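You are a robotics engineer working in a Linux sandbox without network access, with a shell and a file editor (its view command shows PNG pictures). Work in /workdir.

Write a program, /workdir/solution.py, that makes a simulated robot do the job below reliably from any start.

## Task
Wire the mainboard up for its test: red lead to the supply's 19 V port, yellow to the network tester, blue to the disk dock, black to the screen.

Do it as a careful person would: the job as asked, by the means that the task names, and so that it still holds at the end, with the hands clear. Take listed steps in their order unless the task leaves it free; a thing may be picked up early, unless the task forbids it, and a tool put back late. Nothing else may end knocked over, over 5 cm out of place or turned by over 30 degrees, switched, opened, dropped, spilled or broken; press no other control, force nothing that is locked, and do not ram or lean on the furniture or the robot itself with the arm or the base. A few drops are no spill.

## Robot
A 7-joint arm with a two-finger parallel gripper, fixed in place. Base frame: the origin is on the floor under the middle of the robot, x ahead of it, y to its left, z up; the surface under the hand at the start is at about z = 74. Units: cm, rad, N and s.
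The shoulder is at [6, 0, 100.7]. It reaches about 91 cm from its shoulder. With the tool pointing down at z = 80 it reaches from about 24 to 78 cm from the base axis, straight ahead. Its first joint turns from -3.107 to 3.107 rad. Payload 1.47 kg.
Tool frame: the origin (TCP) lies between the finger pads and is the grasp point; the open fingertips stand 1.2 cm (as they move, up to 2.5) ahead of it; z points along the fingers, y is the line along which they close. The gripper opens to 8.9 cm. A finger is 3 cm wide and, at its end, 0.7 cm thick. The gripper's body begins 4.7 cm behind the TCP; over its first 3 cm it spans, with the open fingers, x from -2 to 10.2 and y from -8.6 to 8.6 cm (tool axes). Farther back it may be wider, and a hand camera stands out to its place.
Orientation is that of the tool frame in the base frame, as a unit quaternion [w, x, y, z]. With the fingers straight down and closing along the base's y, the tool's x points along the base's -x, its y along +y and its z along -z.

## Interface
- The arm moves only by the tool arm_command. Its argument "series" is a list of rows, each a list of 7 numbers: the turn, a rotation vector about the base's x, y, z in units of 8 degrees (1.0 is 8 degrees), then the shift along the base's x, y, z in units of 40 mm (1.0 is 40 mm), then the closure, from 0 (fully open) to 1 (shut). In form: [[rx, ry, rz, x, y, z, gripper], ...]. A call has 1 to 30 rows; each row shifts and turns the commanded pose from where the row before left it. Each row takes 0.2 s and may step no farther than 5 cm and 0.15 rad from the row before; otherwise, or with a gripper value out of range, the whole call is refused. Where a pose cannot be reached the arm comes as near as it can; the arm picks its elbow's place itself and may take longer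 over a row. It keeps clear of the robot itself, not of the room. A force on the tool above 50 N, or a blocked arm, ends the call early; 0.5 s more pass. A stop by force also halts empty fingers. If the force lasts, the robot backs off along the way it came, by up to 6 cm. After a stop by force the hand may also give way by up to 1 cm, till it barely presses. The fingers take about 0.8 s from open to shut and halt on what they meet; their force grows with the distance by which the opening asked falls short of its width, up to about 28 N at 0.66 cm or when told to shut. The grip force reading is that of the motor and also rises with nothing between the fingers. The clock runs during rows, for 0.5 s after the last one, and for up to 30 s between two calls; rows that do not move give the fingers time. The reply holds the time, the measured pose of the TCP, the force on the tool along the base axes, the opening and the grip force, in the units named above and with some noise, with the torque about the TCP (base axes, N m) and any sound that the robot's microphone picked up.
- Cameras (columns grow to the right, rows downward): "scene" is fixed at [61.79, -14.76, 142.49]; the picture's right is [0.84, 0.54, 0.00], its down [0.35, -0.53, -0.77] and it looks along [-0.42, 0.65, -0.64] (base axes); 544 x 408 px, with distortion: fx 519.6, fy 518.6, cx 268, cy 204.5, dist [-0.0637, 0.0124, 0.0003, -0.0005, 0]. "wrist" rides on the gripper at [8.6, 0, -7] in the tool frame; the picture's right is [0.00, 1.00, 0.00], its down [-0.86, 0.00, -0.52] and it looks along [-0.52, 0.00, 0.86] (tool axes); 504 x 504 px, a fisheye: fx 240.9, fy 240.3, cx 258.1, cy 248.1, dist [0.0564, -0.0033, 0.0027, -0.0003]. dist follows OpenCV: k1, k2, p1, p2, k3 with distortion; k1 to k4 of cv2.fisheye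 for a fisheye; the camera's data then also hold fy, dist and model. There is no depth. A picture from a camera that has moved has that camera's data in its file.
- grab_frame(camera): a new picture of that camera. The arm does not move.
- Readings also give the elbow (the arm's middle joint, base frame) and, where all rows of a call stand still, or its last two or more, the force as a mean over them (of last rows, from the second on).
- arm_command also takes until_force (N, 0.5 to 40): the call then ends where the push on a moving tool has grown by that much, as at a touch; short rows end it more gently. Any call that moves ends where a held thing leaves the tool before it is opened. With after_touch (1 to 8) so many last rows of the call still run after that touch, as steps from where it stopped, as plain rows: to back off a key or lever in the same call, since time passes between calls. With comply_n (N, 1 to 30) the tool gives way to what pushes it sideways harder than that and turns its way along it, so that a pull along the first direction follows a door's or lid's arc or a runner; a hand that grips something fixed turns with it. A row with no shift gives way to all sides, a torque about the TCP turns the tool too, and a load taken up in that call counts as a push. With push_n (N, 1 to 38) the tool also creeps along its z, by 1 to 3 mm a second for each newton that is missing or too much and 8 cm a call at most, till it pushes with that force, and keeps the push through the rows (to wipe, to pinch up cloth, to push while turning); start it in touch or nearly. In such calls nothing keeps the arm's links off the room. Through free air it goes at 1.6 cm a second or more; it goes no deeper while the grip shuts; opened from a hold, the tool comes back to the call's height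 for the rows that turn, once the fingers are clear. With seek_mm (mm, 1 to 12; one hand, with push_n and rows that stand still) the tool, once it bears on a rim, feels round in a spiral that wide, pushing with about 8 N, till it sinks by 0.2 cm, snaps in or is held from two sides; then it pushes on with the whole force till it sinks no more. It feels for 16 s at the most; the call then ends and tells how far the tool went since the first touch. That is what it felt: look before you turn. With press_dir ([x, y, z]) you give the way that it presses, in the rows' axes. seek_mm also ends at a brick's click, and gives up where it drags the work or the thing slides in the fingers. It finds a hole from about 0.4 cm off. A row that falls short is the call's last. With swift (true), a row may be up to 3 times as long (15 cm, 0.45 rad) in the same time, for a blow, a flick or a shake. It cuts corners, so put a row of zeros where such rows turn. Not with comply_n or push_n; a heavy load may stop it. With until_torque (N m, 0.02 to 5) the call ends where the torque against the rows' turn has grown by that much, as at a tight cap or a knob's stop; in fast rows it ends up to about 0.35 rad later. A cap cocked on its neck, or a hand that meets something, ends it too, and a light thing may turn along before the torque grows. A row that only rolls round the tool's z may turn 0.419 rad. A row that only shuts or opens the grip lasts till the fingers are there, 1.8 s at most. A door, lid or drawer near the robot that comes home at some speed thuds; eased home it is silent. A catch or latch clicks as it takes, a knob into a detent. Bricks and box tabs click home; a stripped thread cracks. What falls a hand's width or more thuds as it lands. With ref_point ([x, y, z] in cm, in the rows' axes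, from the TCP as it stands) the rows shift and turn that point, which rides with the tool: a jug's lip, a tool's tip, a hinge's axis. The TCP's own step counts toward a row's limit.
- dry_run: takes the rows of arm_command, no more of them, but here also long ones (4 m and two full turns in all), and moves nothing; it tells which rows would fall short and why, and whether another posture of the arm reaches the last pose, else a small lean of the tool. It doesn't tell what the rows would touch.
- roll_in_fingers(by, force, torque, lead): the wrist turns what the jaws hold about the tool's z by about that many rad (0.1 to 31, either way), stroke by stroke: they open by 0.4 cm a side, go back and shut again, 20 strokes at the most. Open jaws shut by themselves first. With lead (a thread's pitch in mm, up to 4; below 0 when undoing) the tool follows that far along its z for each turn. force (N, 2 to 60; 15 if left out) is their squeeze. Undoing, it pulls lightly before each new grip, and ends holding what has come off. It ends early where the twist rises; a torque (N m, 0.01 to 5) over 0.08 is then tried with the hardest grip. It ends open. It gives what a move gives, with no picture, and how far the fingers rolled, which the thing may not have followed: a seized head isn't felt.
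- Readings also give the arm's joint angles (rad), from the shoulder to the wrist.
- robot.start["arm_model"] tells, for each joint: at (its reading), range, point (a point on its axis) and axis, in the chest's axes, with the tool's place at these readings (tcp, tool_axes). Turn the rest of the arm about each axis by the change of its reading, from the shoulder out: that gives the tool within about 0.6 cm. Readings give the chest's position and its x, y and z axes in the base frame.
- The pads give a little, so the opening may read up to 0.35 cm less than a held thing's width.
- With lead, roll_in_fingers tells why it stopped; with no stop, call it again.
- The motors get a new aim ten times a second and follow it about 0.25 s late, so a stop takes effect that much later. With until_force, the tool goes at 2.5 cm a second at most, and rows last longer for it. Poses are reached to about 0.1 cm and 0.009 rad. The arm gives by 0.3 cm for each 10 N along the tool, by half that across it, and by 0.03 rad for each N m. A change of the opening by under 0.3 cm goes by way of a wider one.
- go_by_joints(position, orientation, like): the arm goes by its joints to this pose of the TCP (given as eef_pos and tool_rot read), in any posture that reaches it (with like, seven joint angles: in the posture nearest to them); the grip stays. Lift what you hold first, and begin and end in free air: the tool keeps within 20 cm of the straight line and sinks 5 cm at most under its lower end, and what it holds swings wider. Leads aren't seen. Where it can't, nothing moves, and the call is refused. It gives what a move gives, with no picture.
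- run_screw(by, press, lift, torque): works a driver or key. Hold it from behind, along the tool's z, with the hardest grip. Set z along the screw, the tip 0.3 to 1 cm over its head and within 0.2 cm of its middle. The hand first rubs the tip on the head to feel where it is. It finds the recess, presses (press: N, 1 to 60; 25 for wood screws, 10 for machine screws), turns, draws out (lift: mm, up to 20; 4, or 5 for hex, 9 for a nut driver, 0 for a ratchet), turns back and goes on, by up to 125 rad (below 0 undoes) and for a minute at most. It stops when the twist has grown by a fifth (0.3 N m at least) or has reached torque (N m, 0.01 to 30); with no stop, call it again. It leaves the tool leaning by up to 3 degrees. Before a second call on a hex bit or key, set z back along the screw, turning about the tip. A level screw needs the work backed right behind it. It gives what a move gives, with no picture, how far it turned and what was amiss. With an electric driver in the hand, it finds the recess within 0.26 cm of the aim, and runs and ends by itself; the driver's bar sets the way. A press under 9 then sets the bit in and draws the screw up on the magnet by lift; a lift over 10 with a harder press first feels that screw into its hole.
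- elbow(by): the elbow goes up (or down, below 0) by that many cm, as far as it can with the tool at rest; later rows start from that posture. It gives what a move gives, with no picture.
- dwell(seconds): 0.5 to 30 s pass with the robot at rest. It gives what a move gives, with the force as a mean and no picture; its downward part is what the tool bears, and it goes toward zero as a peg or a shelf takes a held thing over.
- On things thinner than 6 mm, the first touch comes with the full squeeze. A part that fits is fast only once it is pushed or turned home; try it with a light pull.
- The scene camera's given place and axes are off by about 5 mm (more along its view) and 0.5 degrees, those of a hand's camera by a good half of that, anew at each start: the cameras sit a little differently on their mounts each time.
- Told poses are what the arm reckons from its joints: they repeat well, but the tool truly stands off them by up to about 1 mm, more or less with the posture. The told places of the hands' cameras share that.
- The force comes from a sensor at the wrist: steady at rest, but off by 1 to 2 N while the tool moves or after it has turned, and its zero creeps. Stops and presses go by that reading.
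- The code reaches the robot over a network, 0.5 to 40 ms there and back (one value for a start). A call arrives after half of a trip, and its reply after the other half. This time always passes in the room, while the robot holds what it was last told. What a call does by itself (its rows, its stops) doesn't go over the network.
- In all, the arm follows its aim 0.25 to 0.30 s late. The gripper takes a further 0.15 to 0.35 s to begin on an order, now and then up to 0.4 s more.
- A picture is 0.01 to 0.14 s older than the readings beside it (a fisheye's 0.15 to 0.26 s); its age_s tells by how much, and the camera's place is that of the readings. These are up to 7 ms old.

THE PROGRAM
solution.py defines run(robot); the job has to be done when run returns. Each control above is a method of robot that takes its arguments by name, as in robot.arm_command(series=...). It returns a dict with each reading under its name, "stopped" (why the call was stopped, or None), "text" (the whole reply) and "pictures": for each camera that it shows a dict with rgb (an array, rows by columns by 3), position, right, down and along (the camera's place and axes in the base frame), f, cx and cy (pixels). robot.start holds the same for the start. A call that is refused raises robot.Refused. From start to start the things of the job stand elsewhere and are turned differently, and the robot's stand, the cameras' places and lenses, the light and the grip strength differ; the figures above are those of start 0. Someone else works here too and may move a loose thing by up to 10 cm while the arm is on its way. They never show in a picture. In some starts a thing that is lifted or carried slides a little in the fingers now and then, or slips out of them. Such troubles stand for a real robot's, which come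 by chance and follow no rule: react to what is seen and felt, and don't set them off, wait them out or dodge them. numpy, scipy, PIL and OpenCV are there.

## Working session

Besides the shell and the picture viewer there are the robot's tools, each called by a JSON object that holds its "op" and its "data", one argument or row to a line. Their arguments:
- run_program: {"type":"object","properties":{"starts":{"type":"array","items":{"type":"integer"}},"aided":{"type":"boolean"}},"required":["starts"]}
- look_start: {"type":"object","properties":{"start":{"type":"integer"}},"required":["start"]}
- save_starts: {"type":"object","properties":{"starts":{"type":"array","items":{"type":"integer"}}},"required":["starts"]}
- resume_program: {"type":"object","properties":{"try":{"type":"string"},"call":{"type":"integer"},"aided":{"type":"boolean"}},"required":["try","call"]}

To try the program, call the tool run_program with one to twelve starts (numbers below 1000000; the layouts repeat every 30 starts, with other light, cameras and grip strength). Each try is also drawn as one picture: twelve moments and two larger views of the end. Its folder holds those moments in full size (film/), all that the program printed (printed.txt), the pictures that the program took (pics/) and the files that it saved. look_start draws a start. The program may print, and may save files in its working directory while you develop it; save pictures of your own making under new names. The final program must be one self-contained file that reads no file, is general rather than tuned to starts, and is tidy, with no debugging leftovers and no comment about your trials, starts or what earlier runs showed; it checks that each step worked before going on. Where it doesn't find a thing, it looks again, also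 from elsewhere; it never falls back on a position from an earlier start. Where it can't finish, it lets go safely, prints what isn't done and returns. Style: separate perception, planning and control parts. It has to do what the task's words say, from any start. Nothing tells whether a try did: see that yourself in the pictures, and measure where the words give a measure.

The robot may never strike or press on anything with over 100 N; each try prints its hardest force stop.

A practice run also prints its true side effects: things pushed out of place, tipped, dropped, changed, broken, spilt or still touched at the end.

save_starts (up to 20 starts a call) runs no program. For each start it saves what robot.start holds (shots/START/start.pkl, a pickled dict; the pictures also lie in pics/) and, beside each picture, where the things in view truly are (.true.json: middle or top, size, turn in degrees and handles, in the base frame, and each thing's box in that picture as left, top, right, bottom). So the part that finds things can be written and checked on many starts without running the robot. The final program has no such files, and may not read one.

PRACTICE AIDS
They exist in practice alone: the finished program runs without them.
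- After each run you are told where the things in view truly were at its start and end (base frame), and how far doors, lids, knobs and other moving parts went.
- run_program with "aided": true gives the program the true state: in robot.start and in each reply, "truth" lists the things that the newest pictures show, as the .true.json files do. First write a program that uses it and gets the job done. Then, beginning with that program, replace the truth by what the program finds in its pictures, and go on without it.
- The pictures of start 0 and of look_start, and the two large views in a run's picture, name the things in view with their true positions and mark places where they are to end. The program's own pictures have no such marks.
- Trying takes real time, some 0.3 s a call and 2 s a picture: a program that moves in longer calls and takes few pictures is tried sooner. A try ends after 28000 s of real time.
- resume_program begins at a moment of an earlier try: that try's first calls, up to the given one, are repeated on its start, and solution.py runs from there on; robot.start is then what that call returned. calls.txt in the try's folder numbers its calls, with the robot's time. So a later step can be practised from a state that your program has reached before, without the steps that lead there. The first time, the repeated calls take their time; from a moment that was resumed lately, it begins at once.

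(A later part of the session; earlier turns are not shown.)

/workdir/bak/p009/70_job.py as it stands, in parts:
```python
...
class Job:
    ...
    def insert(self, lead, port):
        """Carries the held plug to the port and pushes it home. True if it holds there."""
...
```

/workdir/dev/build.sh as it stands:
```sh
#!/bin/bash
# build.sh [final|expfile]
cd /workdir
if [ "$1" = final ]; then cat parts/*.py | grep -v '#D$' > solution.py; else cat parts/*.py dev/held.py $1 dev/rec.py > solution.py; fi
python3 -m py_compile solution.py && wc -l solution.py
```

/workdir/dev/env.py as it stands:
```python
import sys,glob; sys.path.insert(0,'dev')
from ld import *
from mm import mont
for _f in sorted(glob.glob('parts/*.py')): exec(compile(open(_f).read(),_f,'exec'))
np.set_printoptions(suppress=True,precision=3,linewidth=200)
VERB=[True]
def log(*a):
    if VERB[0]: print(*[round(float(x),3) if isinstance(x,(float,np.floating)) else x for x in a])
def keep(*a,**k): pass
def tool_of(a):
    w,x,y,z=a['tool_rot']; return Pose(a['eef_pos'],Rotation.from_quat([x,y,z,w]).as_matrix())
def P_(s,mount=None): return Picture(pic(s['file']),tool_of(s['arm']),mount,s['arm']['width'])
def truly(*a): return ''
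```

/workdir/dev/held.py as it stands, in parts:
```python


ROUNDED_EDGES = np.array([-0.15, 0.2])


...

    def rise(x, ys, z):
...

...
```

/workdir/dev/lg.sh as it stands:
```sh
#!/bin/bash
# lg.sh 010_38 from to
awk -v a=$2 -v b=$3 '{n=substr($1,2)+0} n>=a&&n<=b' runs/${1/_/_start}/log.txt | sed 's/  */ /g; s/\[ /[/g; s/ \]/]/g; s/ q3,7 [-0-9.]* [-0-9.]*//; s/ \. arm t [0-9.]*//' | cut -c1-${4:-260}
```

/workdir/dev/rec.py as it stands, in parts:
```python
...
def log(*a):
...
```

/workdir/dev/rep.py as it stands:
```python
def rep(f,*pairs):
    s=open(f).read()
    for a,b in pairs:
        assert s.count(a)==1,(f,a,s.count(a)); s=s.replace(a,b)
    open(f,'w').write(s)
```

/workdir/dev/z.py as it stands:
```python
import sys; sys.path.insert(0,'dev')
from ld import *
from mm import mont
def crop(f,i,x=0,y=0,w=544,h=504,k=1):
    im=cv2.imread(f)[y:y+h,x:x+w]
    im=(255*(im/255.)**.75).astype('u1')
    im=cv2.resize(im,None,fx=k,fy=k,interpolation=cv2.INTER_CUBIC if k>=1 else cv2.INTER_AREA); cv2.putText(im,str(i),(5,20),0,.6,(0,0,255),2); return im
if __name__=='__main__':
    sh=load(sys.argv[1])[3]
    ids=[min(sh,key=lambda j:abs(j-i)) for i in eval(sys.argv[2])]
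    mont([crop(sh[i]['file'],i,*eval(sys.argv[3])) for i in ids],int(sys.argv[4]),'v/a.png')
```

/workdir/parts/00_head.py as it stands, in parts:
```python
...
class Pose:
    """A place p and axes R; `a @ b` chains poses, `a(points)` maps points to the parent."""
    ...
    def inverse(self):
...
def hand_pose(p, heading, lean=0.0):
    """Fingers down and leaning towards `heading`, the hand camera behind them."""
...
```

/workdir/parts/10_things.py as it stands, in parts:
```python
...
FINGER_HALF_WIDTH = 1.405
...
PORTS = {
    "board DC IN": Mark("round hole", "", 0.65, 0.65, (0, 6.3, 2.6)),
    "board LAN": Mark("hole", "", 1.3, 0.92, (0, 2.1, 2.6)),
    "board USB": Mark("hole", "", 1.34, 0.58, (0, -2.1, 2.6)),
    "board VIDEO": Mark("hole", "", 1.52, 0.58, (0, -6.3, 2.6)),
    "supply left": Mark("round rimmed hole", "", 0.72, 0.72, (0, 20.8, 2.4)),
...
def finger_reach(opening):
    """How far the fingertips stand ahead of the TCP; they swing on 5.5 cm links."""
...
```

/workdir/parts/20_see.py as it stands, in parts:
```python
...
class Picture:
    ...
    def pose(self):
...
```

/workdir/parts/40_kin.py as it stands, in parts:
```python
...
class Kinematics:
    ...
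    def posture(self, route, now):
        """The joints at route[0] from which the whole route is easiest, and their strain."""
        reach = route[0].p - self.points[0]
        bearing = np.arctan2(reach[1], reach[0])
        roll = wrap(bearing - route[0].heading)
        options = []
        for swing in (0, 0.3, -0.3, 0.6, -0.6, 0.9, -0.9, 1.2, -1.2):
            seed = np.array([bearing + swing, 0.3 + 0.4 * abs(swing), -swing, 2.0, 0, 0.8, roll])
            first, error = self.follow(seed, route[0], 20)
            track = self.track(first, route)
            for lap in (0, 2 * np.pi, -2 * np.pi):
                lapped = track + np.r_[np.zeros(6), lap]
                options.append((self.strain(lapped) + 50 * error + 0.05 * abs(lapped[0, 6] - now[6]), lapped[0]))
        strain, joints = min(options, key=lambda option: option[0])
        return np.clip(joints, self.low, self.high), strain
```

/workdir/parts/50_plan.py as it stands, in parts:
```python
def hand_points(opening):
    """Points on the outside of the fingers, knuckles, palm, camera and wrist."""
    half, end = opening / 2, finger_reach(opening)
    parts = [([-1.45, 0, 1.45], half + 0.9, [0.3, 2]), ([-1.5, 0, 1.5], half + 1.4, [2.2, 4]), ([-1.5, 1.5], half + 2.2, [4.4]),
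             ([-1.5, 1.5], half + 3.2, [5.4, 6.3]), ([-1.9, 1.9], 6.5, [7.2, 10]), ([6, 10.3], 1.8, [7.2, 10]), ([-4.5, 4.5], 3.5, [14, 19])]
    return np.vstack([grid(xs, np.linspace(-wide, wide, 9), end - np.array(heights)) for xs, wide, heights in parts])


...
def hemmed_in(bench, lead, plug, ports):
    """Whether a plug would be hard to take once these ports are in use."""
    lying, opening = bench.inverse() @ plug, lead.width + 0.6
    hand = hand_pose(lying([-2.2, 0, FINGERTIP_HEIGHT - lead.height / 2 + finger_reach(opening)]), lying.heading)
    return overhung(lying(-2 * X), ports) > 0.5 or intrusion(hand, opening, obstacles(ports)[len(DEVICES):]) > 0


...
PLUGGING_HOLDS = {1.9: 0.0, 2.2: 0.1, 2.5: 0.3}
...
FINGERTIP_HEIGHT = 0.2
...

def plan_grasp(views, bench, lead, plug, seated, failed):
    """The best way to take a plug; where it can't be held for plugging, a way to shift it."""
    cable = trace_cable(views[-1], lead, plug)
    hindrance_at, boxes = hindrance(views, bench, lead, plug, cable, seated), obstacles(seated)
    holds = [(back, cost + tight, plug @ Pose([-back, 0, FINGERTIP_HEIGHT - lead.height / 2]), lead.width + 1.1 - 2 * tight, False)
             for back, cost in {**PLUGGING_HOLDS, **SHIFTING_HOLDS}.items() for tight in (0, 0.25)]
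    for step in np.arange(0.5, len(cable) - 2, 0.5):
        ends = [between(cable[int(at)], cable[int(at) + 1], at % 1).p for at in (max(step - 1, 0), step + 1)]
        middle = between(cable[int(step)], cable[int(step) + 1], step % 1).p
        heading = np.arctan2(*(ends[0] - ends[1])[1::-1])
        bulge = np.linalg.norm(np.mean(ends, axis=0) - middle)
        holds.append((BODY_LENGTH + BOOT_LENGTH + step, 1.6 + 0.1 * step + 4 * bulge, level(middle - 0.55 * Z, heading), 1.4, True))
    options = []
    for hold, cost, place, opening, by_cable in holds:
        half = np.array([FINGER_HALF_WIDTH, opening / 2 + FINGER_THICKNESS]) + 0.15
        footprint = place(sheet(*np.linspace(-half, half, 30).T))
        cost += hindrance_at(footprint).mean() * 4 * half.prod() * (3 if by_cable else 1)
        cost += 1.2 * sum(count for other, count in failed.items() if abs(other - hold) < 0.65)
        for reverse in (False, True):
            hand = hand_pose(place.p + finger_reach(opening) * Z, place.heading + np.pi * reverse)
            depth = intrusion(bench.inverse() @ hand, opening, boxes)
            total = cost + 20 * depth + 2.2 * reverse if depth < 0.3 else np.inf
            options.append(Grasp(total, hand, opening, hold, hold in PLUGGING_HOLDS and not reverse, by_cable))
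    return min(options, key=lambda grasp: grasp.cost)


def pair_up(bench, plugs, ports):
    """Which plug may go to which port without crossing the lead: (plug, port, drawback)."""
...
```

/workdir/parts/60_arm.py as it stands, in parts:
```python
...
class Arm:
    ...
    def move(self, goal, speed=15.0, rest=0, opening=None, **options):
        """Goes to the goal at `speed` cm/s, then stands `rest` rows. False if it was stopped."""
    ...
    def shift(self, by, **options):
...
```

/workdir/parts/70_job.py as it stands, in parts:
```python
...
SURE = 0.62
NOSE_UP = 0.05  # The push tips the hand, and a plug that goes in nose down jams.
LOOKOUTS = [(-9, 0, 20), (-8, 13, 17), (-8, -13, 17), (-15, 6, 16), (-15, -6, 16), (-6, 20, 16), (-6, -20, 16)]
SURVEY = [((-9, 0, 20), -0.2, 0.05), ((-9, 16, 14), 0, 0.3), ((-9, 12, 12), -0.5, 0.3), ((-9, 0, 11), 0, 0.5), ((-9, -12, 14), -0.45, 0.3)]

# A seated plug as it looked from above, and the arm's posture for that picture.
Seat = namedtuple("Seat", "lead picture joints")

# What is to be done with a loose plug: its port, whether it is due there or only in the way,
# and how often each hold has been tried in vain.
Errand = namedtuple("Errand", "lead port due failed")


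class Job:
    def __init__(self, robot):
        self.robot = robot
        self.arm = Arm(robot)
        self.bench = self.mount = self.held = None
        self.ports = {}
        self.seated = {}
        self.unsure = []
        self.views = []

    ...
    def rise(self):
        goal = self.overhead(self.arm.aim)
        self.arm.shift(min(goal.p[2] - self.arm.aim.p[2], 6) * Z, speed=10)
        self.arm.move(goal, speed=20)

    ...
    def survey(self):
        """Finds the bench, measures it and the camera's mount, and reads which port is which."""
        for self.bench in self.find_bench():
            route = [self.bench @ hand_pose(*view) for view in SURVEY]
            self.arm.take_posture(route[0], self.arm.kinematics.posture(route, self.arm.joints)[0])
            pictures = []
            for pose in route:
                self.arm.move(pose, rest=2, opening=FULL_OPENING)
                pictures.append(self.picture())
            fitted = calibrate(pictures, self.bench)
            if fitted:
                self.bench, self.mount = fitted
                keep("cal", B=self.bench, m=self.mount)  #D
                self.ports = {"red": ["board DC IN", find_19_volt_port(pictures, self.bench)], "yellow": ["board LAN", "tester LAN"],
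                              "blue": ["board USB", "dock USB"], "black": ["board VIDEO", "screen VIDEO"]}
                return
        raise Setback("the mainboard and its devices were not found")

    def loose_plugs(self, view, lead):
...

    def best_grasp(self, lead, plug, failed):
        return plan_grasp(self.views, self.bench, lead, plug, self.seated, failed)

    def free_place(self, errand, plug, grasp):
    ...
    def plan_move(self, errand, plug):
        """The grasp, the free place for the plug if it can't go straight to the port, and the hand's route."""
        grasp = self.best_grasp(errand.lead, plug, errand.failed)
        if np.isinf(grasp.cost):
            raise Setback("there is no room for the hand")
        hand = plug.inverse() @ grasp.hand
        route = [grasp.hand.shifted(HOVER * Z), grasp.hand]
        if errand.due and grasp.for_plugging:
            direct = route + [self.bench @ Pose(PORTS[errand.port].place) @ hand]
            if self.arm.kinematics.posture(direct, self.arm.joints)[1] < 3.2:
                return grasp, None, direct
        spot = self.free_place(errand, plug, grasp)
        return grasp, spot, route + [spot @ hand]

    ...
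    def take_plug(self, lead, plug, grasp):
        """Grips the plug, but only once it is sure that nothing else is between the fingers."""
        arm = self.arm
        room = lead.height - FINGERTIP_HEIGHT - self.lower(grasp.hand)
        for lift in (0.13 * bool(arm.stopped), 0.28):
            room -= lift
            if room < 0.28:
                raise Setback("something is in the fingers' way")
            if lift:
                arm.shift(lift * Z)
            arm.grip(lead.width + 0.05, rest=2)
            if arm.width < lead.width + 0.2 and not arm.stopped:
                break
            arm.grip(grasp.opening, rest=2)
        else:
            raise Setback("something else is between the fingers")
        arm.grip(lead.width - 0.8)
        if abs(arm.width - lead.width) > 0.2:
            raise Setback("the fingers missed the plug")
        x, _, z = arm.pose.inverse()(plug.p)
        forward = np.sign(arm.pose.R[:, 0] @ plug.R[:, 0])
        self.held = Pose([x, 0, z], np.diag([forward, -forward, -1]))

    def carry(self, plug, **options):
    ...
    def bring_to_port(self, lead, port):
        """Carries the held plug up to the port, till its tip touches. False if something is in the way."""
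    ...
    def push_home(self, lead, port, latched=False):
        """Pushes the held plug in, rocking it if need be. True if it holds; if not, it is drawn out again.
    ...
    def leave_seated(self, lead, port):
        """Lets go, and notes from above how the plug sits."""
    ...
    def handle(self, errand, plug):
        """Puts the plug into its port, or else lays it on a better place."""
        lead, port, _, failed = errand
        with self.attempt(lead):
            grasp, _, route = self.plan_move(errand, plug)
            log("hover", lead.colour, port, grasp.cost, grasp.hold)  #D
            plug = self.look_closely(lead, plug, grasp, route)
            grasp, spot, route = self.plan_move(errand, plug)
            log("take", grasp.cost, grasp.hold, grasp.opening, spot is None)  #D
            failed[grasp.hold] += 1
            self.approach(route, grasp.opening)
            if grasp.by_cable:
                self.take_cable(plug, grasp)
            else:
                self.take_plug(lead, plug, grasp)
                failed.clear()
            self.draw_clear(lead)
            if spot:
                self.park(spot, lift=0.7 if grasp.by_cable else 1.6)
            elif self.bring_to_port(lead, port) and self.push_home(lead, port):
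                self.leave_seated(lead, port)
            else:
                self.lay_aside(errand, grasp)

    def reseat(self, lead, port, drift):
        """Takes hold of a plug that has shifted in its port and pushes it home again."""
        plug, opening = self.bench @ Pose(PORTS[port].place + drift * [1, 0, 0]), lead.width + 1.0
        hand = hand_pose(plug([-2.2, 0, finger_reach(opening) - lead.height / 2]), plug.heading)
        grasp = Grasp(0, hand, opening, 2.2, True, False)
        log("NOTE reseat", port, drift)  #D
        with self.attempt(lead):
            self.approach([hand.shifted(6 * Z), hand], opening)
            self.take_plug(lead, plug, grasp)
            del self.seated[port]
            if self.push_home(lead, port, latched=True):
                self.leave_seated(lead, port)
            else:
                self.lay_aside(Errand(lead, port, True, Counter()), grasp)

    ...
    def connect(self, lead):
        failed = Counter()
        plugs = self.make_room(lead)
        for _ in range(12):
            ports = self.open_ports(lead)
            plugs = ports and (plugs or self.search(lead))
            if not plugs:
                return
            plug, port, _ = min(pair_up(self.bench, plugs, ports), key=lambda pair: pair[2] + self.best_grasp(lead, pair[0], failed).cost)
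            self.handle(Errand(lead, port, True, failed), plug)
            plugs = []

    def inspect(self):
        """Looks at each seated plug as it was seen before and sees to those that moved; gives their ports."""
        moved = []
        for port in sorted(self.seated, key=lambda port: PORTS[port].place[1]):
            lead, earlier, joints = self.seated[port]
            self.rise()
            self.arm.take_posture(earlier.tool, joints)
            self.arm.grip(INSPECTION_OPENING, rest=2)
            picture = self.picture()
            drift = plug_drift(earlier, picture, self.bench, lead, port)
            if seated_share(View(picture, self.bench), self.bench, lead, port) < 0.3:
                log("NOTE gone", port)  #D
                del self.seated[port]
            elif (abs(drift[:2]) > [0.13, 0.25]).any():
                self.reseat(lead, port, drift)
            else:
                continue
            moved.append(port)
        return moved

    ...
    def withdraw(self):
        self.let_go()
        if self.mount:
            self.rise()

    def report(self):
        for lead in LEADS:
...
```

```bash
cd /workdir && cat > /tmp/e.py <<'E'
import sys; sys.path.insert(0,'dev')
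from rep import rep
rep('parts/40_kin.py',
('''        return np.clip(joints, self.low, self.high), strain
''','''        return np.clip(joints, self.low, self.high), strain

    def reaches(self, pose):
        """Whether the arm gets to the pose with its elbow still well bent."""
        joints = self.posture([pose], self.at)[0]
        return joints[3] > 0.97 and np.linalg.norm(self.forward(joints)[0].p - pose.p) < 0.3
'''))
rep('parts/50_plan.py',
('''def hand_points(opening):''','''NOSE_UP = 0.05  # The push tips the hand, and a plug that goes in nose down jams.


def plan_lean(kinematics, bench, port):
    """How far the hand has to lean on a plug for the arm to bring it to this port."""
    place = np.add(PORTS[port].place, [-1.5, 0, 2])
    return next((lean for lean in (0, 0.08, 0.16) if kinematics.reaches(bench @ hand_pose(place, 0, lean + NOSE_UP))), 0.24)


def hand_on(place, heading, opening, lean=0.0):
    """The hand with its fingertips down to a place; when it leans, their rear corners are."""
    return hand_pose(place + FINGER_HALF_WIDTH * np.sin(lean) * Z, heading, lean) @ Pose(-finger_reach(opening) * Z)


def hand_points(opening):'''),
('''    hand = hand_pose(lying([-2.2, 0, FINGERTIP_HEIGHT - lead.height / 2 + finger_reach(opening)]), lying.heading)
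''','''    hand = hand_on(lying([-2.2, 0, FINGERTIP_HEIGHT - lead.height / 2]), lying.heading, opening)
'''),
('def plan_grasp(views, bench, lead, plug, seated, failed):','def plan_grasp(views, bench, lead, plug, lean, seated, failed):'),
('''            hand = hand_pose(place.p + finger_reach(opening) * Z, place.heading + np.pi * reverse)
''','''            for_plugging = hold in PLUGGING_HOLDS and not reverse
            hand = hand_on(place.p, place.heading + np.pi * reverse, opening, lean * for_plugging)
'''),
('hold, hold in PLUGGING_HOLDS and not reverse, by_cable))','hold, for_plugging, by_cable))'))
rep('parts/70_job.py',
('''NOSE_UP = 0.05  # The push tips the hand, and a plug that goes in nose down jams.
''',''),
('''        self.ports = {}
''','''        self.ports = {}
        self.leans = {}
'''),
('''        self.arm.shift(min(goal.p[2] - self.arm.aim.p[2], 6) * Z, speed=10)
''','''        self.arm.move(self.arm.aim @ Pose(max(self.arm.aim.p[2] - goal.p[2], -6) * Z), speed=10)
'''),
('''"black": ["board VIDEO", "screen VIDEO"]}
''','''"black": ["board VIDEO", "screen VIDEO"]}
                self.leans = {port: plan_lean(self.arm.kinematics, self.bench, port) for port in PORTS}
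                log("leans", self.leans)  #D
'''),
('''    def best_grasp(self, lead, plug, failed):
        return plan_grasp(self.views, self.bench, lead, plug, self.seated, failed)
''','''    def best_grasp(self, errand, plug):
        return plan_grasp(self.views, self.bench, errand.lead, plug, self.leans[errand.port] * errand.due, self.seated, errand.failed)
'''),
('self.best_grasp(errand.lead, plug, errand.failed)','self.best_grasp(errand, plug)'),
('''        x, _, z = arm.pose.inverse()(plug.p)
        forward = np.sign(arm.pose.R[:, 0] @ plug.R[:, 0])
        self.held = Pose([x, 0, z], np.diag([forward, -forward, -1]))
''','''        self.held = Pose(arm.pose.inverse()(plug.p) * [1, 0, 1], grasp.hand.R.T @ plug.R)
'''),
('''            elif self.bring_to_port(lead, port) and self.push_home(lead, port):
                self.leave_seated(lead, port)
''','''            elif self.bring_to_port(lead, port) and self.push_home(lead, port):
                rocked = (self.arm.aim @ self.held).R[2, 0] > 2 * NOSE_UP
                self.leave_seated(lead, port)
                if rocked:
                    self.reseat(lead, port)
'''),
('''    def reseat(self, lead, port, drift):
        """Takes hold of a plug that has shifted in its port and pushes it home again."""
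        plug, opening = self.bench @ Pose(PORTS[port].place + drift * [1, 0, 0]), lead.width + 1.0
        hand = hand_pose(plug([-2.2, 0, finger_reach(opening) - lead.height / 2]), plug.heading)
''','''    def reseat(self, lead, port, drift=0.0):
        """Takes a fresh hold of a plug that may sit badly in its port and pushes it straight home."""
        plug, opening = self.bench @ Pose(PORTS[port].place + drift * X), lead.width + 1.0
        hand = hand_on(plug([-2.2, 0, -lead.height / 2]), plug.heading, opening, self.leans[port])
'''),
('self.reseat(lead, port, drift)\n','self.reseat(lead, port, drift[0])\n'),
('''            plug, port, _ = min(pair_up(self.bench, plugs, ports), key=lambda pair: pair[2] + self.best_grasp(lead, pair[0], failed).cost)
            self.handle(Errand(lead, port, True, failed), plug)
''','''            options = [(Errand(lead, port, True, failed), plug, drawback) for plug, port, drawback in pair_up(self.bench, plugs, ports)]
            errand, plug, _ = min(options, key=lambda option: self.best_grasp(*option[:2]).cost + option[2])
            self.handle(errand, plug)
'''),
('''        if self.mount:
            self.rise()
''','''        if self.mount:
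            self.rise()
            self.arm.shift(8 * Z - 6 * self.bench.R[:, 0])
'''))
E
python3 /tmp/e.py && dev/build.sh && cat >> dev/t11.py <<'E'
    print({p:plan_lean(K,B,p) for p in PORTS if plan_lean(K,B,p)})
E
python3 dev/t11.py | grep '^{'
```

```text
1346 solution.py
{}
{}
{}
{}
{'screen VIDEO': 0.08}
{}
{'supply left': 0.08, 'tester LAN': 0.08}
{'supply left': 0.16, 'supply right': 0.08, 'tester LAN': 0.16}
{'supply left': 0.16, 'supply right': 0.08, 'tester LAN': 0.16, 'screen VIDEO': 0.08}
{'board DC IN': 0.08, 'board LAN': 0.08, 'supply left': 0.24, 'supply right': 0.24, 'tester LAN': 0.24, 'screen VIDEO': 0.08}
```

```bash
cd /workdir && cat > dev/exp6.py <<'E'

_plan_lean=plan_lean
def plan_lean(k,b,port):
    if _plan_lean(k,b,'supply left'): return _plan_lean(k,b,port)
    return 0.16 if not port.startswith('board') else 0.08
E
dev/build.sh dev/exp6.py
```

```text
1351 solution.py
```

{"op": "run_program", "data": {
  "starts": [98,49,60,61],
  "aided": true
}}

```text
start 98: the program ran to its end; ended at 578 s after 362 calls; force stops 0; side effects: none; picture: runs/013_start98/film.png
truly, at the start (base frame, cm): red lead middle [17.2, 61.1, 74.3]; red plug middle [27.4, 66.2, 74.5], turned -79.0 degrees; red plug middle [28.5, 60.1, 74.5], turned -79.0 degrees; yellow lead middle [23.4, 47.9, 74.3]; yellow plug middle [32.6, 54.8, 74.6], turned -69.0 degrees; yellow plug middle [34.9, 49.0, 74.6], turned -69.0 degrees; blue lead middle [31.9, 47.4, 74.3]; blue plug middle [41.1, 54.1, 74.4], turned -70.0 degrees; blue plug middle [43.2, 48.2, 74.4], turned -70.0 degrees; black lead middle [28.6, 30.7, 74.2]; black plug middle [37.3, 38.0, 74.5], turned -66.0 degrees; black plug middle [39.8, 32.4, 74.5], turned -66.0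 degrees; red tape gun middle [11.5, 73.6, 76.9], turned 55.0 degrees
truly, at the end (base frame, cm): red lead middle [26.1, 55.6, 75.3]; red plug middle [28.5, 68.1, 76.4], turned -45.0 degrees; red plug middle [38.7, 57.8, 76.6], turned -45.0 degrees; yellow lead middle [30.6, 53.3, 76.8]; yellow plug middle [35.8, 64.6, 81.4], turned -45.0 degrees; yellow plug middle [41.8, 55.0, 76.6], turned -45.0 degrees; blue lead middle [41.1, 42.0, 75.2]; blue plug middle [52.4, 44.0, 76.5], turned -49.0 degrees; blue plug middle [44.7, 51.8, 76.5], turned -45.0 degrees; black lead middle [47.4, 36.8, 76.7]; black plug middle [47.6, 48.9, 76.5], turned -45.0 degrees; black plug middle [58.8, 41.3, 81.1], turned -45.0 degrees; red tape gun middle [11.5, 73.6, 76.9], turned 55.0 degrees; hinge box middle [11.5, 94.3, 75.2], turned 45.0 degrees; brown carton right wall middle [-4.7, 84.3, 74.4], turned to 2.0 degrees (shut 90.0, open 0.0); brown carton right top flap middle [0.9, 90.0, 74.4], turned to -0.0 degrees (shut 90.0, open 0.0)
truly, parts that move: brown carton right wall turns from 90 (shut) to 0 (open) degrees: 2 at the start, 2 to 2 on the way, 2 at the end; brown carton right bottom flap turns from 90 (shut) to 0 (open) degrees: -0 at the start, -0 to -0 on the way, -0 at the end; brown carton right top flap turns from 90 (shut) to 0 (open) degrees: -0 at the start, -0 to -0 on the way, -0 at the end; brown carton back top flap turns from 90 (shut) to 0 (open) degrees: 0 at the start, 0 to 0 on the way, 0 at the end
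The blue lead: something is under the fingers.
The blue lead: something is under the fingers.
The black lead: something is in the fingers' way.
Done: the red lead joins board DC IN and supply left.
Done: the yellow lead joins board LAN and tester LAN.
Done: the blue lead joins board USB and dock USB.
Done: the black lead joins board VIDEO and screen VIDEO.

start 49: the program ran to its end; ended at 469 s after 300 calls; force stops 0; side effects: none; picture: runs/013_start49/film.png
truly, at the start (base frame, cm): red lead middle [16.0, 54.9, 74.3]; red plug middle [22.7, 64.0, 74.5], turned -53.0 degrees; red plug middle [26.5, 59.1, 74.5], turned -53.0 degrees; yellow lead middle [22.0, 41.4, 74.3]; yellow plug middle [22.4, 52.9, 74.6], turned -18.0 degrees; yellow plug middle [28.3, 51.1, 74.6], turned -18.0 degrees; blue lead middle [30.5, 38.9, 74.2]; blue plug middle [34.5, 49.5, 74.4], turned -37.0 degrees; blue plug middle [39.5, 45.8, 74.4], turned -37.0 degrees; black lead middle [35.2, 31.4, 74.3]; black plug middle [42.5, 40.1, 74.5], turned -56.0 degrees; black plug middle [45.9, 34.9, 74.5], turned -56.0 degrees
truly, at the end (base frame, cm): red lead middle [19.1, 55.6, 75.3]; red plug middle [21.4, 68.1, 76.4], turned -45.0 degrees; red plug middle [31.6, 57.8, 76.5], turned -45.0 degrees; yellow lead middle [23.6, 53.2, 76.8]; yellow plug middle [28.7, 64.6, 81.4], turned -45.0 degrees; yellow plug middle [34.8, 55.0, 76.6], turned -45.0 degrees; blue lead middle [33.9, 40.5, 75.3]; blue plug middle [37.6, 51.9, 76.6], turned -45.0 degrees; blue plug middle [45.5, 43.9, 76.4], turned -45.0 degrees; black lead middle [39.8, 37.1, 76.9]; black plug middle [40.6, 48.9, 76.6], turned -45.0 degrees; black plug middle [51.7, 41.2, 81.1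], turned -45.0 degrees; red tape gun middle [4.5, 73.6, 76.9], turned 55.0 degrees; hinge box middle [4.5, 94.3, 75.2], turned 45.0 degrees; brown carton right wall middle [-11.8, 84.3, 74.4], turned to 2.0 degrees (shut 90.0, open 0.0); brown carton right top flap middle [-6.2, 90.0, 74.4], turned to -0.0 degrees (shut 90.0, open 0.0)
truly, parts that move: brown carton right wall turns from 90 (shut) to 0 (open) degrees: 2 at the start, 2 to 2 on the way, 2 at the end; brown carton right top flap turns from 90 (shut) to 0 (open) degrees: -0 at the start, -0 to -0 on the way, -0 at the end; brown carton back top flap turns from 90 (shut) to 0 (open) degrees: 0 at the start, 0 to 0 on the way, 0 at the end
Done: the red lead joins board DC IN and supply left.
Done: the yellow lead joins board LAN and tester LAN.
Done: the blue lead joins board USB and dock USB.
Done: the black lead joins board VIDEO and screen VIDEO.

start 60: the program ran to its end; ended at 692 s after 453 calls; force stops 0; side effects: none; picture: runs/013_start60/film.png
truly, at the start (base frame, cm): red lead middle [14.6, 46.2, 74.3]; red plug middle [20.3, 56.0, 74.5], turned -46.0 degrees; red plug middle [24.6, 51.5, 74.5], turned -46.0 degrees; yellow lead middle [25.1, 38.6, 74.3]; yellow plug middle [28.5, 49.6, 74.6], turned -33.0 degrees; yellow plug middle [33.7, 46.3, 74.6], turned -33.0 degrees; blue lead middle [37.6, 30.3, 74.2]; blue plug middle [36.0, 41.5, 74.4], turned -8.0 degrees; blue plug middle [42.1, 40.7, 74.4], turned -8.0 degrees; black lead middle [29.5, 22.8, 74.3]; black plug middle [32.7, 33.8, 74.5], turned -33.0 degrees; black plug middle [38.6, 29.8, 74.6], turned -35.0 degrees; red tape gun middle [8.0, 70.1, 76.9], turned 55.0 degrees
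truly, at the end (base frame, cm): red lead middle [22.6, 52.1, 75.3]; red plug middle [24.9, 64.5, 76.4], turned -45.0 degrees; red plug middle [35.2, 54.3, 76.6], turned -45.0 degrees; yellow lead middle [27.0, 49.7, 76.9]; yellow plug middle [32.2, 61.1, 81.4], turned -45.0 degrees; yellow plug middle [38.3, 51.4, 76.6], turned -45.0 degrees; blue lead middle [37.4, 37.0, 75.2]; blue plug middle [41.1, 48.3, 76.6], turned -45.0 degrees; blue plug middle [49.0, 40.4, 76.4], turned -45.0 degrees; black lead middle [43.8, 33.3, 76.9]; black plug middle [44.1, 45.3, 76.6], turned -45.0 degrees; black plug middle [55.3, 37.7, 81.2], turned -45.0 degrees; red tape gun middle [8.0, 70.1, 76.9], turned 55.0 degrees; hinge box middle [8.0, 90.7, 75.2], turned 45.0 degrees; brown carton right wall middle [-8.3, 80.8, 74.4], turned to 2.0 degrees (shut 90.0, open 0.0); brown carton right top flap middle [-2.6, 86.5, 74.4], turned to -0.0 degrees (shut 90.0, open 0.0)
truly, parts that move: brown carton right top flap turns from 90 (shut) to 0 (open) degrees: -0 at the start, -0 to -0 on the way, -0 at the end; brown carton right wall turns from 90 (shut) to 0 (open) degrees: 2 at the start, 2 to 2 on the way, 2 at the end; brown carton right bottom flap turns from 90 (shut) to 0 (open) degrees: -0 at the start, -0 to -0 on the way, -0 at the end; brown carton back top flap turns from 90 (shut) to 0 (open) degrees: 0 at the start, 0 to 0 on the way, 0 at the end
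Done: the red lead joins board DC IN and supply left.
Done: the yellow lead joins board LAN and tester LAN.
Done: the blue lead joins board USB and dock USB.
Done: the black lead joins board VIDEO and screen VIDEO.

start 61: the program ran to its end; ended at 475 s after 311 calls; force stops 0; side effects: none; picture: runs/013_start61/film.png
truly, at the start (base frame, cm): red lead middle [17.8, 49.5, 74.3]; red plug middle [25.4, 58.0, 74.5], turned -58.0 degrees; red plug middle [28.6, 52.7, 74.5], turned -58.0 degrees; yellow lead middle [36.7, 41.9, 74.3]; yellow plug middle [39.3, 53.2, 74.6], turned -29.0 degrees; yellow plug middle [44.7, 50.2, 74.6], turned -29.0 degrees; blue lead middle [44.8, 31.2, 74.3]; blue plug middle [49.7, 41.4, 74.4], turned -41.0 degrees; blue plug middle [54.3, 37.3, 74.4], turned -41.0 degrees; black lead middle [43.2, 21.5, 74.3]; black plug middle [47.6, 32.0, 74.5], turned -40.0 degrees; black plug middle [52.4, 28.1, 74.5], turned -39.0 degrees; red tape gun middle [15.1, 70.1, 76.9], turned 55.0 degrees; brown carton right bottom flap middle [-6.9, 75.2, 74.4], turned to -0.0 degrees (shut 90.0, open 0.0); brown carton back bottom flap middle [-9.6, 77.4, 75.1], turned to 0.0 degrees (shut 90.0, open 0.0)
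truly, at the end (base frame, cm): red lead middle [29.8, 51.9, 75.3]; red plug middle [32.0, 64.5, 76.4], turned -45.0 degrees; red plug middle [42.3, 54.3, 76.6], turned -45.0 degrees; yellow lead middle [33.9, 50.1, 76.8]; yellow plug middle [39.3, 61.1, 81.4], turned -45.0 degrees; yellow plug middle [45.3, 51.5, 76.6], turned -45.0 degrees; blue lead middle [44.6, 36.8, 75.3]; blue plug middle [48.2, 48.3, 76.6], turned -45.0 degrees; blue plug middle [56.1, 40.4, 76.4], turned -45.0 degrees; black lead middle [50.6, 33.5, 76.7]; black plug middle [51.2, 45.3, 76.6], turned -45.0 degrees; black plug middle [62.3, 37.7, 81.2], turned -45.0 degrees; red tape gun middle [15.1, 70.1, 76.9], turned 55.0 degrees; hinge box middle [15.1, 90.7, 75.2], turned 45.0 degrees; brown carton right wall middle [-1.2, 80.8, 74.4], turned to 2.0 degrees (shut 90.0, open 0.0); brown carton right top flap middle [4.5, 86.5, 74.4], turned to -0.0 degrees (shut 90.0, open 0.0)
truly, parts that move: brown carton right bottom flap turns from 90 (shut) to 0 (open) degrees: -0 at the start, -0 to -0 on the way, -0 at the end; brown carton back bottom flap turns from 90 (shut) to 0 (open) degrees: 0 at the start, 0 to 0 on the way, 0 at the end; brown carton right top flap turns from 90 (shut) to 0 (open) degrees: -0 at the start, -0 to -0 on the way, -0 at the end; brown carton right wall turns from 90 (shut) to 0 (open) degrees: 2 at the start, 2 to 2 on the way, 2 at the end; brown carton back top flap turns from 90 (shut) to 0 (open) degrees: 0 at the start, 0 to 0 on the way, 0 at the end
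The black lead: something is under the fingers.
Done: the red lead joins board DC IN and supply left.
Done: the yellow lead joins board LAN and tester LAN.
Done: the blue lead joins board USB and dock USB.
Done: the black lead joins board VIDEO and screen VIDEO.
```

```bash
cd /workdir && python3 dev/sum.py 013; python3 dev/seat.py 013; grep -h "drift\|SEATED\|pull\|seek" runs/013_start98/log.txt | grep -v '  \. '
```

```text
== 013_start49 seated 8 []
  [76] NOTE draw clear 0.758 | yellow board LAN 0.042 1.9
  [105] park [-10.242 10.012 0.596] [-7.681 12.422 0.65 ] | yellow tester LAN 2.156 -0.4
  [149] park [ -4.852 -14.103 0.506] [-9.489 -5.409 0.55 ] | black board VIDEO 0.0 1.9
== 013_start60 seated 8 []
  [23] park [-8.23 7.968 0.629] [-12.012 6.221 0.65 ] | yellow tester LAN 0.037 1.9
  [119] park [-10.454 7.553 0.66 ] [-13.449 5.64 0.65 ] | yellow tester LAN 2.123 5.5
  [135] park [-12.301 8.57 0.562] [-14.42 5.48 0.65] | yellow tester LAN 1.75 3.6
  [152] park [-12.611 8.489 0.604] [-14.62 5.281 0.65 ] | yellow tester LAN 1.768 3.6
  [169] park [-12.672 8.719 0.654] [-14.421 5.289 0.65 ] | yellow tester LAN 1.836 3.6
  [186] park [-12.481 8.55 0.616] [-14.22 5.081 0.65 ] | yellow tester LAN 1.803 3.6
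  [203] park [-12.21 8.463 0.628] [-14.219 5.276 0.65 ] | yellow tester LAN 1.799 3.6
  [220] park [-12.279 8.477 0.594] [-14.419 5.277 0.65 ] | yellow tester LAN 1.899 3.6
  [237] park [-12.769 8.754 0.598] [-14.021 5.092 0.65 ] | yellow tester LAN 1.851 3.6
  [256] park [-11.919 8.345 0.646] [-15.316 7.47 0.65 ] | yellow tester LAN 1.838 6.0
  [380] park [-16.068 -5.779 0.55 ] [-17.641 -2.599 0.55 ] | black board VIDEO 2.318 7.0
== 013_start61 seated 8 []
  [24] park [-3.059 8.016 0.571] [-3.69 11.592 0.65 ] | yellow tester LAN 0.036 1.9
  [119] NOTE draw clear 1.18 | yellow board LAN 0.702 1.9
  [225] SETBACK something is under the fingers | black board VIDEO 2.23 6.0
  [237] park [-12.158 -9.762 0.55 ] [-11.255 -6.144 0.55 ] | black board VIDEO 1.7 5.0
== 013_start98 seated 8 []
  [23] park [-6.841 7.982 0.653] [-4.207 11.571 0.65 ] | yellow tester LAN 0.039 1.9
  [39] NOTE draw clear 0.741 | blue board USB 0.1 2.2
  [41] park [-1.813 1.354 0.839] [-9.289 -4.591 0.45 ] | blue board USB 0.1 2.2
  [58] held [-1.934 0. 2.411] 1.08 [0.06 0.47] true: d[ 0.06 -0.04 0.02] yaw -0 tilt 90 h 1.1
  [62] stage supply left [ 0.15 -0.04] true: d[ 0.06 0.05 -0.03] yaw -0 tilt 93 h 1.4
  [159] SETBACK something is under the fingers | blue dock USB 2.144 5.5
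  [169] SETBACK something is under the fingers | blue dock USB 2.278 6.5
  [181] park [-9.257 -5.211 0.45 ] [-12.576 -4.168 0.45 ] | blue dock USB 2.307 10.0
  [275] SETBACK something is in the fingers' way | black board VIDEO 0.421 1.9
  [288] park [-13.922 -6.596 0.536] [-17.068 -8.2 0.55 ] | black board VIDEO 2.014 5.0
013_start49 board LAN 89 94 [0.22 0.1  0.11] -45.0 91
013_start49 tester LAN 133 138 [0.2  0.1  0.11] -45.0 91
013_start49 board VIDEO 230 235 [0.21 0.08 0.11] -45.0 90
013_start98 board USB 208 213 [ 0.02 -0.02 -0.13] -45.0 94
[65] seek 0.047 snap
[67] pull 2.942
[68] SEATED supply left [-0.048  0.072  0.002]
[91] seek -0.003 snap
[93] pull 3.097
[94] SEATED board DC IN [-0.004  0.094 -0.015]
[117] seek -0.017 snap
[119] pull 3.019
[120] SEATED board LAN [ 0.012  0.036 -0.005]
[143] seek 0.006 snap
[145] pull 3.486
[146] SEATED tester LAN [-0.002  0.039  0.018]
[205] seek 0.02 snap
[207] pull 2.291
[208] SEATED board USB [-0.025  0.042 -0.05 ]
[232] seek -0.039 snap
[234] pull 3.055
[235] SEATED dock USB [0.039 0.047 0.001]
[259] seek 0.003 snap
[261] pull 2.765
[262] SEATED screen VIDEO [-0.013  0.077 -0.029]
[313] seek -0.019 snap
[315] pull 3.132
[316] SEATED board VIDEO [ 0.005  0.058 -0.033]
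[324] drift screen VIDEO [0.03 0.  ] 0.956
[329] drift dock USB [-0.06  0.03] 0.987
[334] drift board VIDEO [-0.03  0.  ] 0.993
[339] drift board USB [ 0.03 -0.03] 0.978
[344] drift board LAN [-0.03  0.  ] 0.99
[349] drift board DC IN [-0.03  0.  ] 0.989
[354] drift tester LAN [0. 0.] 0.992
[359] drift supply left [0. 0.] 0.99
```

View /workdir/runs/013_start98/film.png

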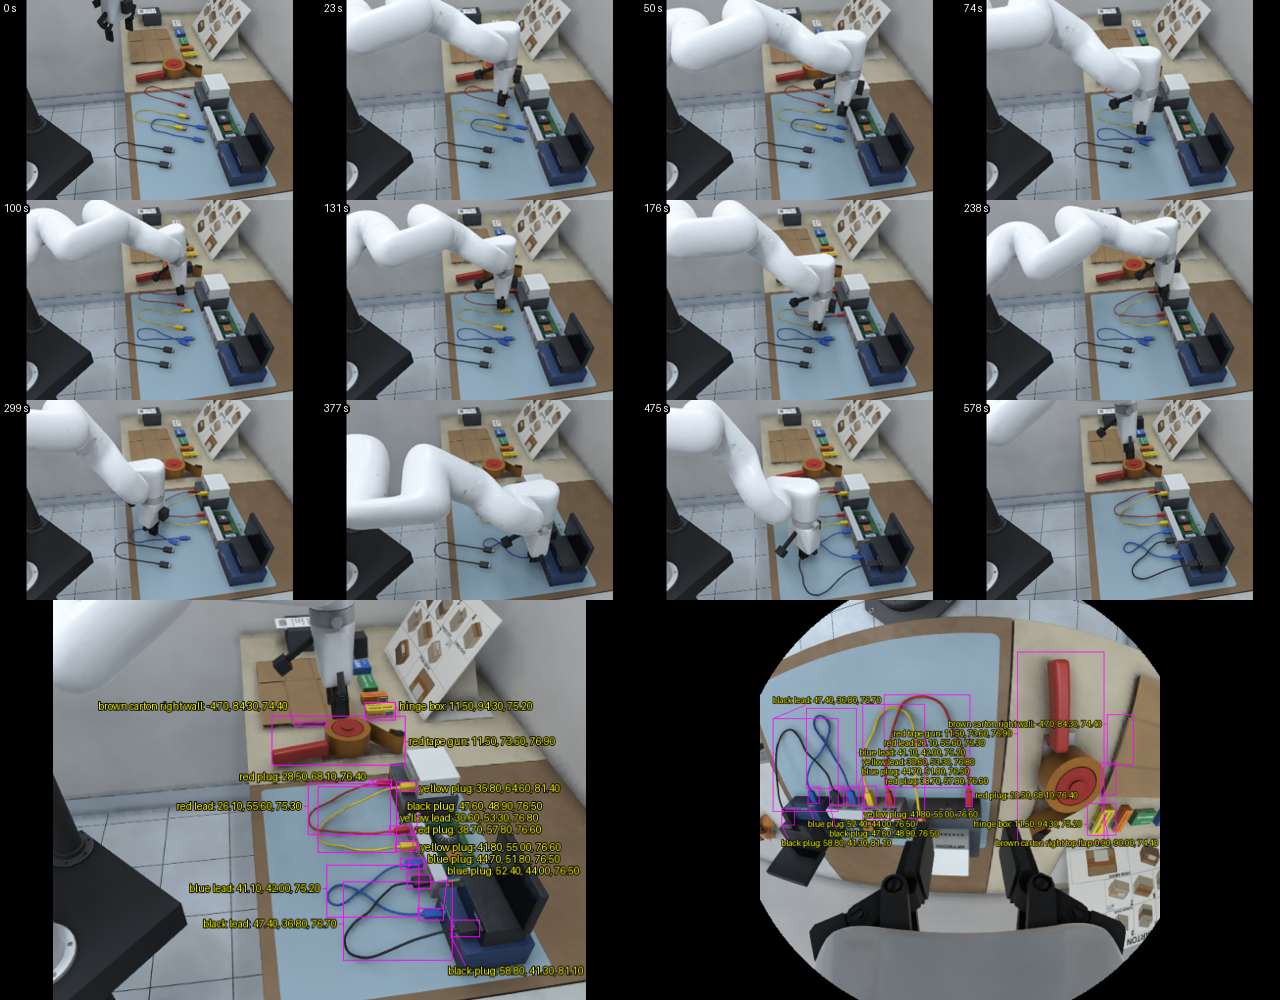

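```bash
cd /workdir && dev/lg.sh 013_60 122 160 200; cat dev/zz.py; cat dev/t6.py
```

```text
[122] d [0. 0. -0.7] p [46. 11.72 76.55] F [-0.1 -0.1 0.2] M [0.02 -0.02 0.] w 0.32 {'until_force': 3} 
[123] d [0. 0. 0.] p [46. 11.73 76.54] F [-0.1 -0. 0.3] M [0.03 -0.06 0.] w 1.41 
[124] d [0.01 0.01 6.] p [45.99 11.71 82.54] F [-0.2 -0.2 0.] M [0.02 -0.04 0.] w 1.41 
[125] d [-0.01 -0.01 6.98] p [45.97 11.62 89.46] F [0.1 -0.4 -0.1] M [0.05 0.02 0.] w 1.41 
[126] . go_ t 189.2 d [0. 0. 0.] p [55.81 13.29 92.03] F [-0.1 -0. 0.2] M [0. -0.03 0.] w 1.41 
[127] d [0. 0. 0.] p [55.81 13.27 92.03] F [-0.1 -0.1 0.2] M [0. 0. 0.] w 2.49 
[128] cand yellow [-12.278 8.564] 20 0.926 true: d[0.03 0.03 -0.08] yaw 0 tilt 90 h 1.3
[128] cand yellow [-18.767 -6.889] -135 0.409 true: d[-12.97 -6.95 -0.08] yaw 155 tilt 90 h 1.3
[128] hover yellow tester LAN 1.654 3.6
[129] d [-5.07 1.8 -7.15] p [50.71 15.12 84.93] F [-0.3 0. -0.1] M [0.02 -0.04 0.] w 2.53 
[130] cand yellow [-12.298 8.571] 20 0.949 true: d[0.05 0.01 -0.08] yaw 0 tilt 90 h 1.3
[130] cand yellow [-18.981 -6.822] -136 0.41 true: d[-12.94 -7.04 -0.08] yaw 156 tilt 90 h 1.3
[130] close 0.949 [-0.017 0.014 0.] true: d[0.05 0.01 -0.08] yaw 0 tilt 90 h 1.3
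[130] take 1.75 3.6 2.5 False
[131] d [-1.62 -0.56 -0.16] p [49.12 14.52 84.71] F [-0.2 -0.1 0.2] M [0.02 -0.04 0.] w 2.49 
[132] d [0. 0. -6.4] p [49.14 14.57 78.32] F [-0.1 -0.3 0.2] M [0.04 -0.03 0.] w 2.49 {'until_force': 4} 
[133] d [0. 0. -1.6] p [49.12 14.54 76.82] F [-0. 0.1 0.] M [-0.01 -0. 0.] w 2.49 {'until_force': 3} 
[134] d [0. 0. 0.] p [49.12 14.54 76.82] F [-0. 0.1 -0.] M [-0.01 0.01 0.01] w 1.44 
[135] d [0. 0. 0.] p [49.12 14.54 76.81] F [-0.1 0.2 -0.1] M [-0.02 -0.02 0.] w 1.44 
[135] park [-12.301 8.57 0.562] [-14.42 5.48 0.65]
[136] d [-0. -0. 1.69] p [49.09 14.55 78.44] F [0.1 0. -0.3] M [-0. 0.01 0.] w 1.44 {'until_force': 5} 
[137] d [-2.29 -2.39 0.] p [46.85 12.08 78.4] F [0.1 0.2 0.1] M [-0.01 0.01 0.] w 1.44 {'until_force': 5} 
[138] d [0. 0. -1.6] p [46.88 12.16 76.8] F [-0.1 0.1 0.2] M [-0.01 -0.04 0.] w 1.44 {'until_force': 3} 
[139] d [0. 0. 0.] p [46.88 12.16 76.8] F [-0.2 0.1 0.3] M [0.04 -0.04 0.] w 2.24 
[140] d [0. 0. 6.] p [46.82 12.12 82.83] F [-0.1 -0. -0.3] M [-0.01 -0.02 0.] w 2.24 
[141] d [0. -0. 6.72] p [46.79 12.2 89.59] F [0.1 -0.2 -0.3] M [0.03 0.01 0.] w 2.24 
[142] . go_ t 214.2 d [0. 0. 0.] p [55.83 13.31 91.98] F [0.2 -0.2 -0.2] M [0.04 0.02 0.] w 2.24 
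[143] d [0. 0. 0.] p [55.84 13.31 91.99] F [-0. -0.1 -0.2] M [0.01 -0.01 0.] w 2.43 
[144] cand yellow [-12.513 8.462] 21 0.923 true: d[-0.03 0.03 -0.08] yaw 0 tilt 90 h 1.3
[144] cand yellow [-18.817 -6.837] -136 0.405 true: d[-12.53 -7.26 -0.08] yaw 157 tilt 90 h 1.3
[144] hover yellow tester LAN 1.645 3.1
[145] . go_ t 218.2 d [0. 0. 0.] p [50.53 14.93 89.61] F [0.1 0. -0.2] M [-0.01 0.02 -0.01] w 2.43 
[146] d [0. 0. -4.65] p [50.47 14.98 84.91] F [0.1 0. -0.4] M [-0.01 -0.02 0.] w 2.43 
[147] cand yellow [-12.573 8.503] 21 0.946 true: d[0.02 -0.03 -0.08] yaw 0 tilt 90 h 1.3
[147] cand yellow [-18.981 -6.822] -136 0.388 true: d[-12.64 -7.14 -0.08] yaw 157 tilt 90 h 1.3
[147] close 0.946 [-0.042 0.06 0.] true: d[0.02 -0.03 -0.08] yaw 0 tilt 90 h 1.3
[147] take 1.768 3.6 2.5 False
[148] d [-1.65 -0.56 -0.16] p [48.84 14.38 84.71] F [-0.2 -0. -0.3] M [0. 0. -0.01] w 2.43 
[149] d [0. 0. -6.4] p [48.87 14.39 78.34] F [0.1 -0.1 0.1] M [0.02 0.02 0.01] w 2.43 {'until_force': 4} 
[150] d [0. 0. -1.6] p [48.9 14.41 76.77] F [0.3 0. -0.3] M [-0. 0.04 0.] w 2.43 {'until_force': 3} 
[151] d [0. 0. 0.] p [48.9 14.42 76.77] F [0.1 0.1 -0.1] M [-0.04 0.01 0.] w 1.44 
[152] d [0. 0. 0.] p [48.9 14.41 76.77] F [0.1 0.2 -0.1] M [-0.01 0.01 0.] w 1.44 
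[152] park [-12.611 8.489 0.604] [-14.62 5.281 0.65]
[153] d [0. 0. 1.65] p [48.86 14.42 78.4] F [0.1 -0.2 -0.3] M [0.03 0.01 -0.01] w 1.44 {'until_force': 5} 
[154] d [-2.2 -2.45 0.] p [46.78 11.87 78.43] F [0.2 0.1 -0.1] M [0.01 0.04 0.01] w 1.44 {'until_force': 5} 
[155] d [0. 0. -1.6] p [46.74 11.95 76.82] F [0. 0. -0.1] M [0.01 0. 0.] w 1.44 {'until_force': 3} 
[156] d [0. 0. 0.] p [46.73 11.95 76.82] F [-0. 0.1 0.] M [0.01 -0.01 0.] w 2.24 
[157] d [0. 0. 6.] p [46.63 11.95 82.71] F [-0.2 -0.1 -0.1] M [0. -0.03 0.] w 2.24 
[158] d [0. 0. 6.76] p [46.69 11.96 89.61] F [-0.1 0.2 -0.1] M [-0.03 -0. 0.] w 2.24 
[159] . go_ t 241.2 d [0. 0. 0.] p [55.83 13.31 92.04] F [-0.2 0.2 -0.1] M [-0.02 -0.04 0.] w 2.24 
[160] d [0. 0. 0.] p [55.83 13.32 92.03] F [-0.1 0. -0.2] M [0. -0.01 0.] w 2.43 
import sys; sys.path.insert(0,'dev')
from z import *
ims=[]
for a in sys.argv[2:]:
    run,ids,box=a.split(':'); sh=load('runs/'+run.replace('_','_start'))[3]
    for i in eval(ids+','):
        i=min(sh,key=lambda j:abs(j-i)); x,y,w=eval(box); ims.append(crop(sh[i]['file'],f'{run} {i}',x,y,w,w,380/w))
mont(ims,int(sys.argv[1]),'v/a.png')
exec(open('dev/env.py').read())
import re
VERB[0]=False
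PP={"red": ["board DC IN","supply left"], "yellow": ["board LAN", "tester LAN"],"blue": ["board USB", "dock USB"], "black": ["board VIDEO", "screen VIDEO"]}
def show(run,i,j,lead,seated):
    st,rec,notes,sh=load('runs/'+run); B,m=[Pose(*notes[0][2][k]) for k in 'Bm']
    vs=[View(P_(sh[k],m),B) for k in (i,j)]; own=[p for p in PP[lead.colour] if p in seated]
    ps=[p for p,l in find_plugs(vs[0],B,lead,own)]
    p,port,_=min(pair_up(B,ps,[p for p in PP[lead.colour] if p not in own]),key=lambda p:np.linalg.norm(p[0].p-vs[1].picture.tool.p)); p,f=fit_plug(vs[1],lead,p)
    g=plan_grasp(vs,B,lead,p,seated,Counter()); s=plan_parking(vs,B,lead,p,g,port,seated,[q for o in LEADS[:LEADS.index(lead)] for q in PP[o.colour]])
    k=11; c=B.inverse()(p.p); y0=np.clip(c[1],-12,12)+15
    G=sheet(3-np.arange(29*k)/k,y0-np.arange(30*k)/k,.5); P=vs[0].picture
    im=sample(P.rgb,P.pixels(B(G)),cv2.INTER_CUBIC).clip(0,255).astype('u1')[:,:,::-1].copy()
    def poly(pts,c,closed=True): q=B.inverse()(pts); cv2.polylines(im,[np.c_[(y0-q[:,1])*k,(3-q[:,0])*k].round().astype(np.int32)],closed,c,1)
    for sd in (1,-1): poly(g.hand([(x,sd*(g.opening/2+y),2.49) for x,y in ((-1.4,0),(1.4,0),(1.4,.85),(-1.4,.85))]),(0,160,0))
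    poly(s([(0,-.7,0),(1,0,0),(0,.7,0),(-3,.7,0),(-3,-.7,0)]),(255,0,255))
    cv2.putText(im,f'{run[1:3]}_{run[9:]} {j} {g.cost:.1f}',(3,14),0,.5,(255,255,255),1); return im
def cases(run,what='park'):
    seated=[]
    for l in open(f'runs/{run}/log.txt'):
        w=l.split()
        if len(w)<2 or w[0][0]!='[': continue
        n=int(w[0][1:-1])
        if w[1]=='SEATED': seated.append(l.split('SEATED ')[1].split(' [')[0])
        if w[1]=='hover': i=n; lead=next(x for x in LEADS if x.colour==w[2])
        if w[1]=='take' and w[-1]=='False': yield run,i,n,lead,list(seated)
if __name__=='__main__':
    ims=[]
    for r in sys.argv[1:]:
        for c in list(cases(r.replace('_','_start')))[:3]:
            try: ims.append(show(*c))
            except Exception as e: print(c[:3],repr(e))
    mont(ims[:20],5,'v/a.png')
```

```bash
cd /workdir && sed -i 's/plan_grasp(vs,B,lead,p,seated/plan_grasp(vs,B,lead,p,0,seated/' dev/t6.py && python3 dev/zz.py 4 013_60:14,32,86,111,128,130,248,265:110,40,290
```

```text
(no output)
```

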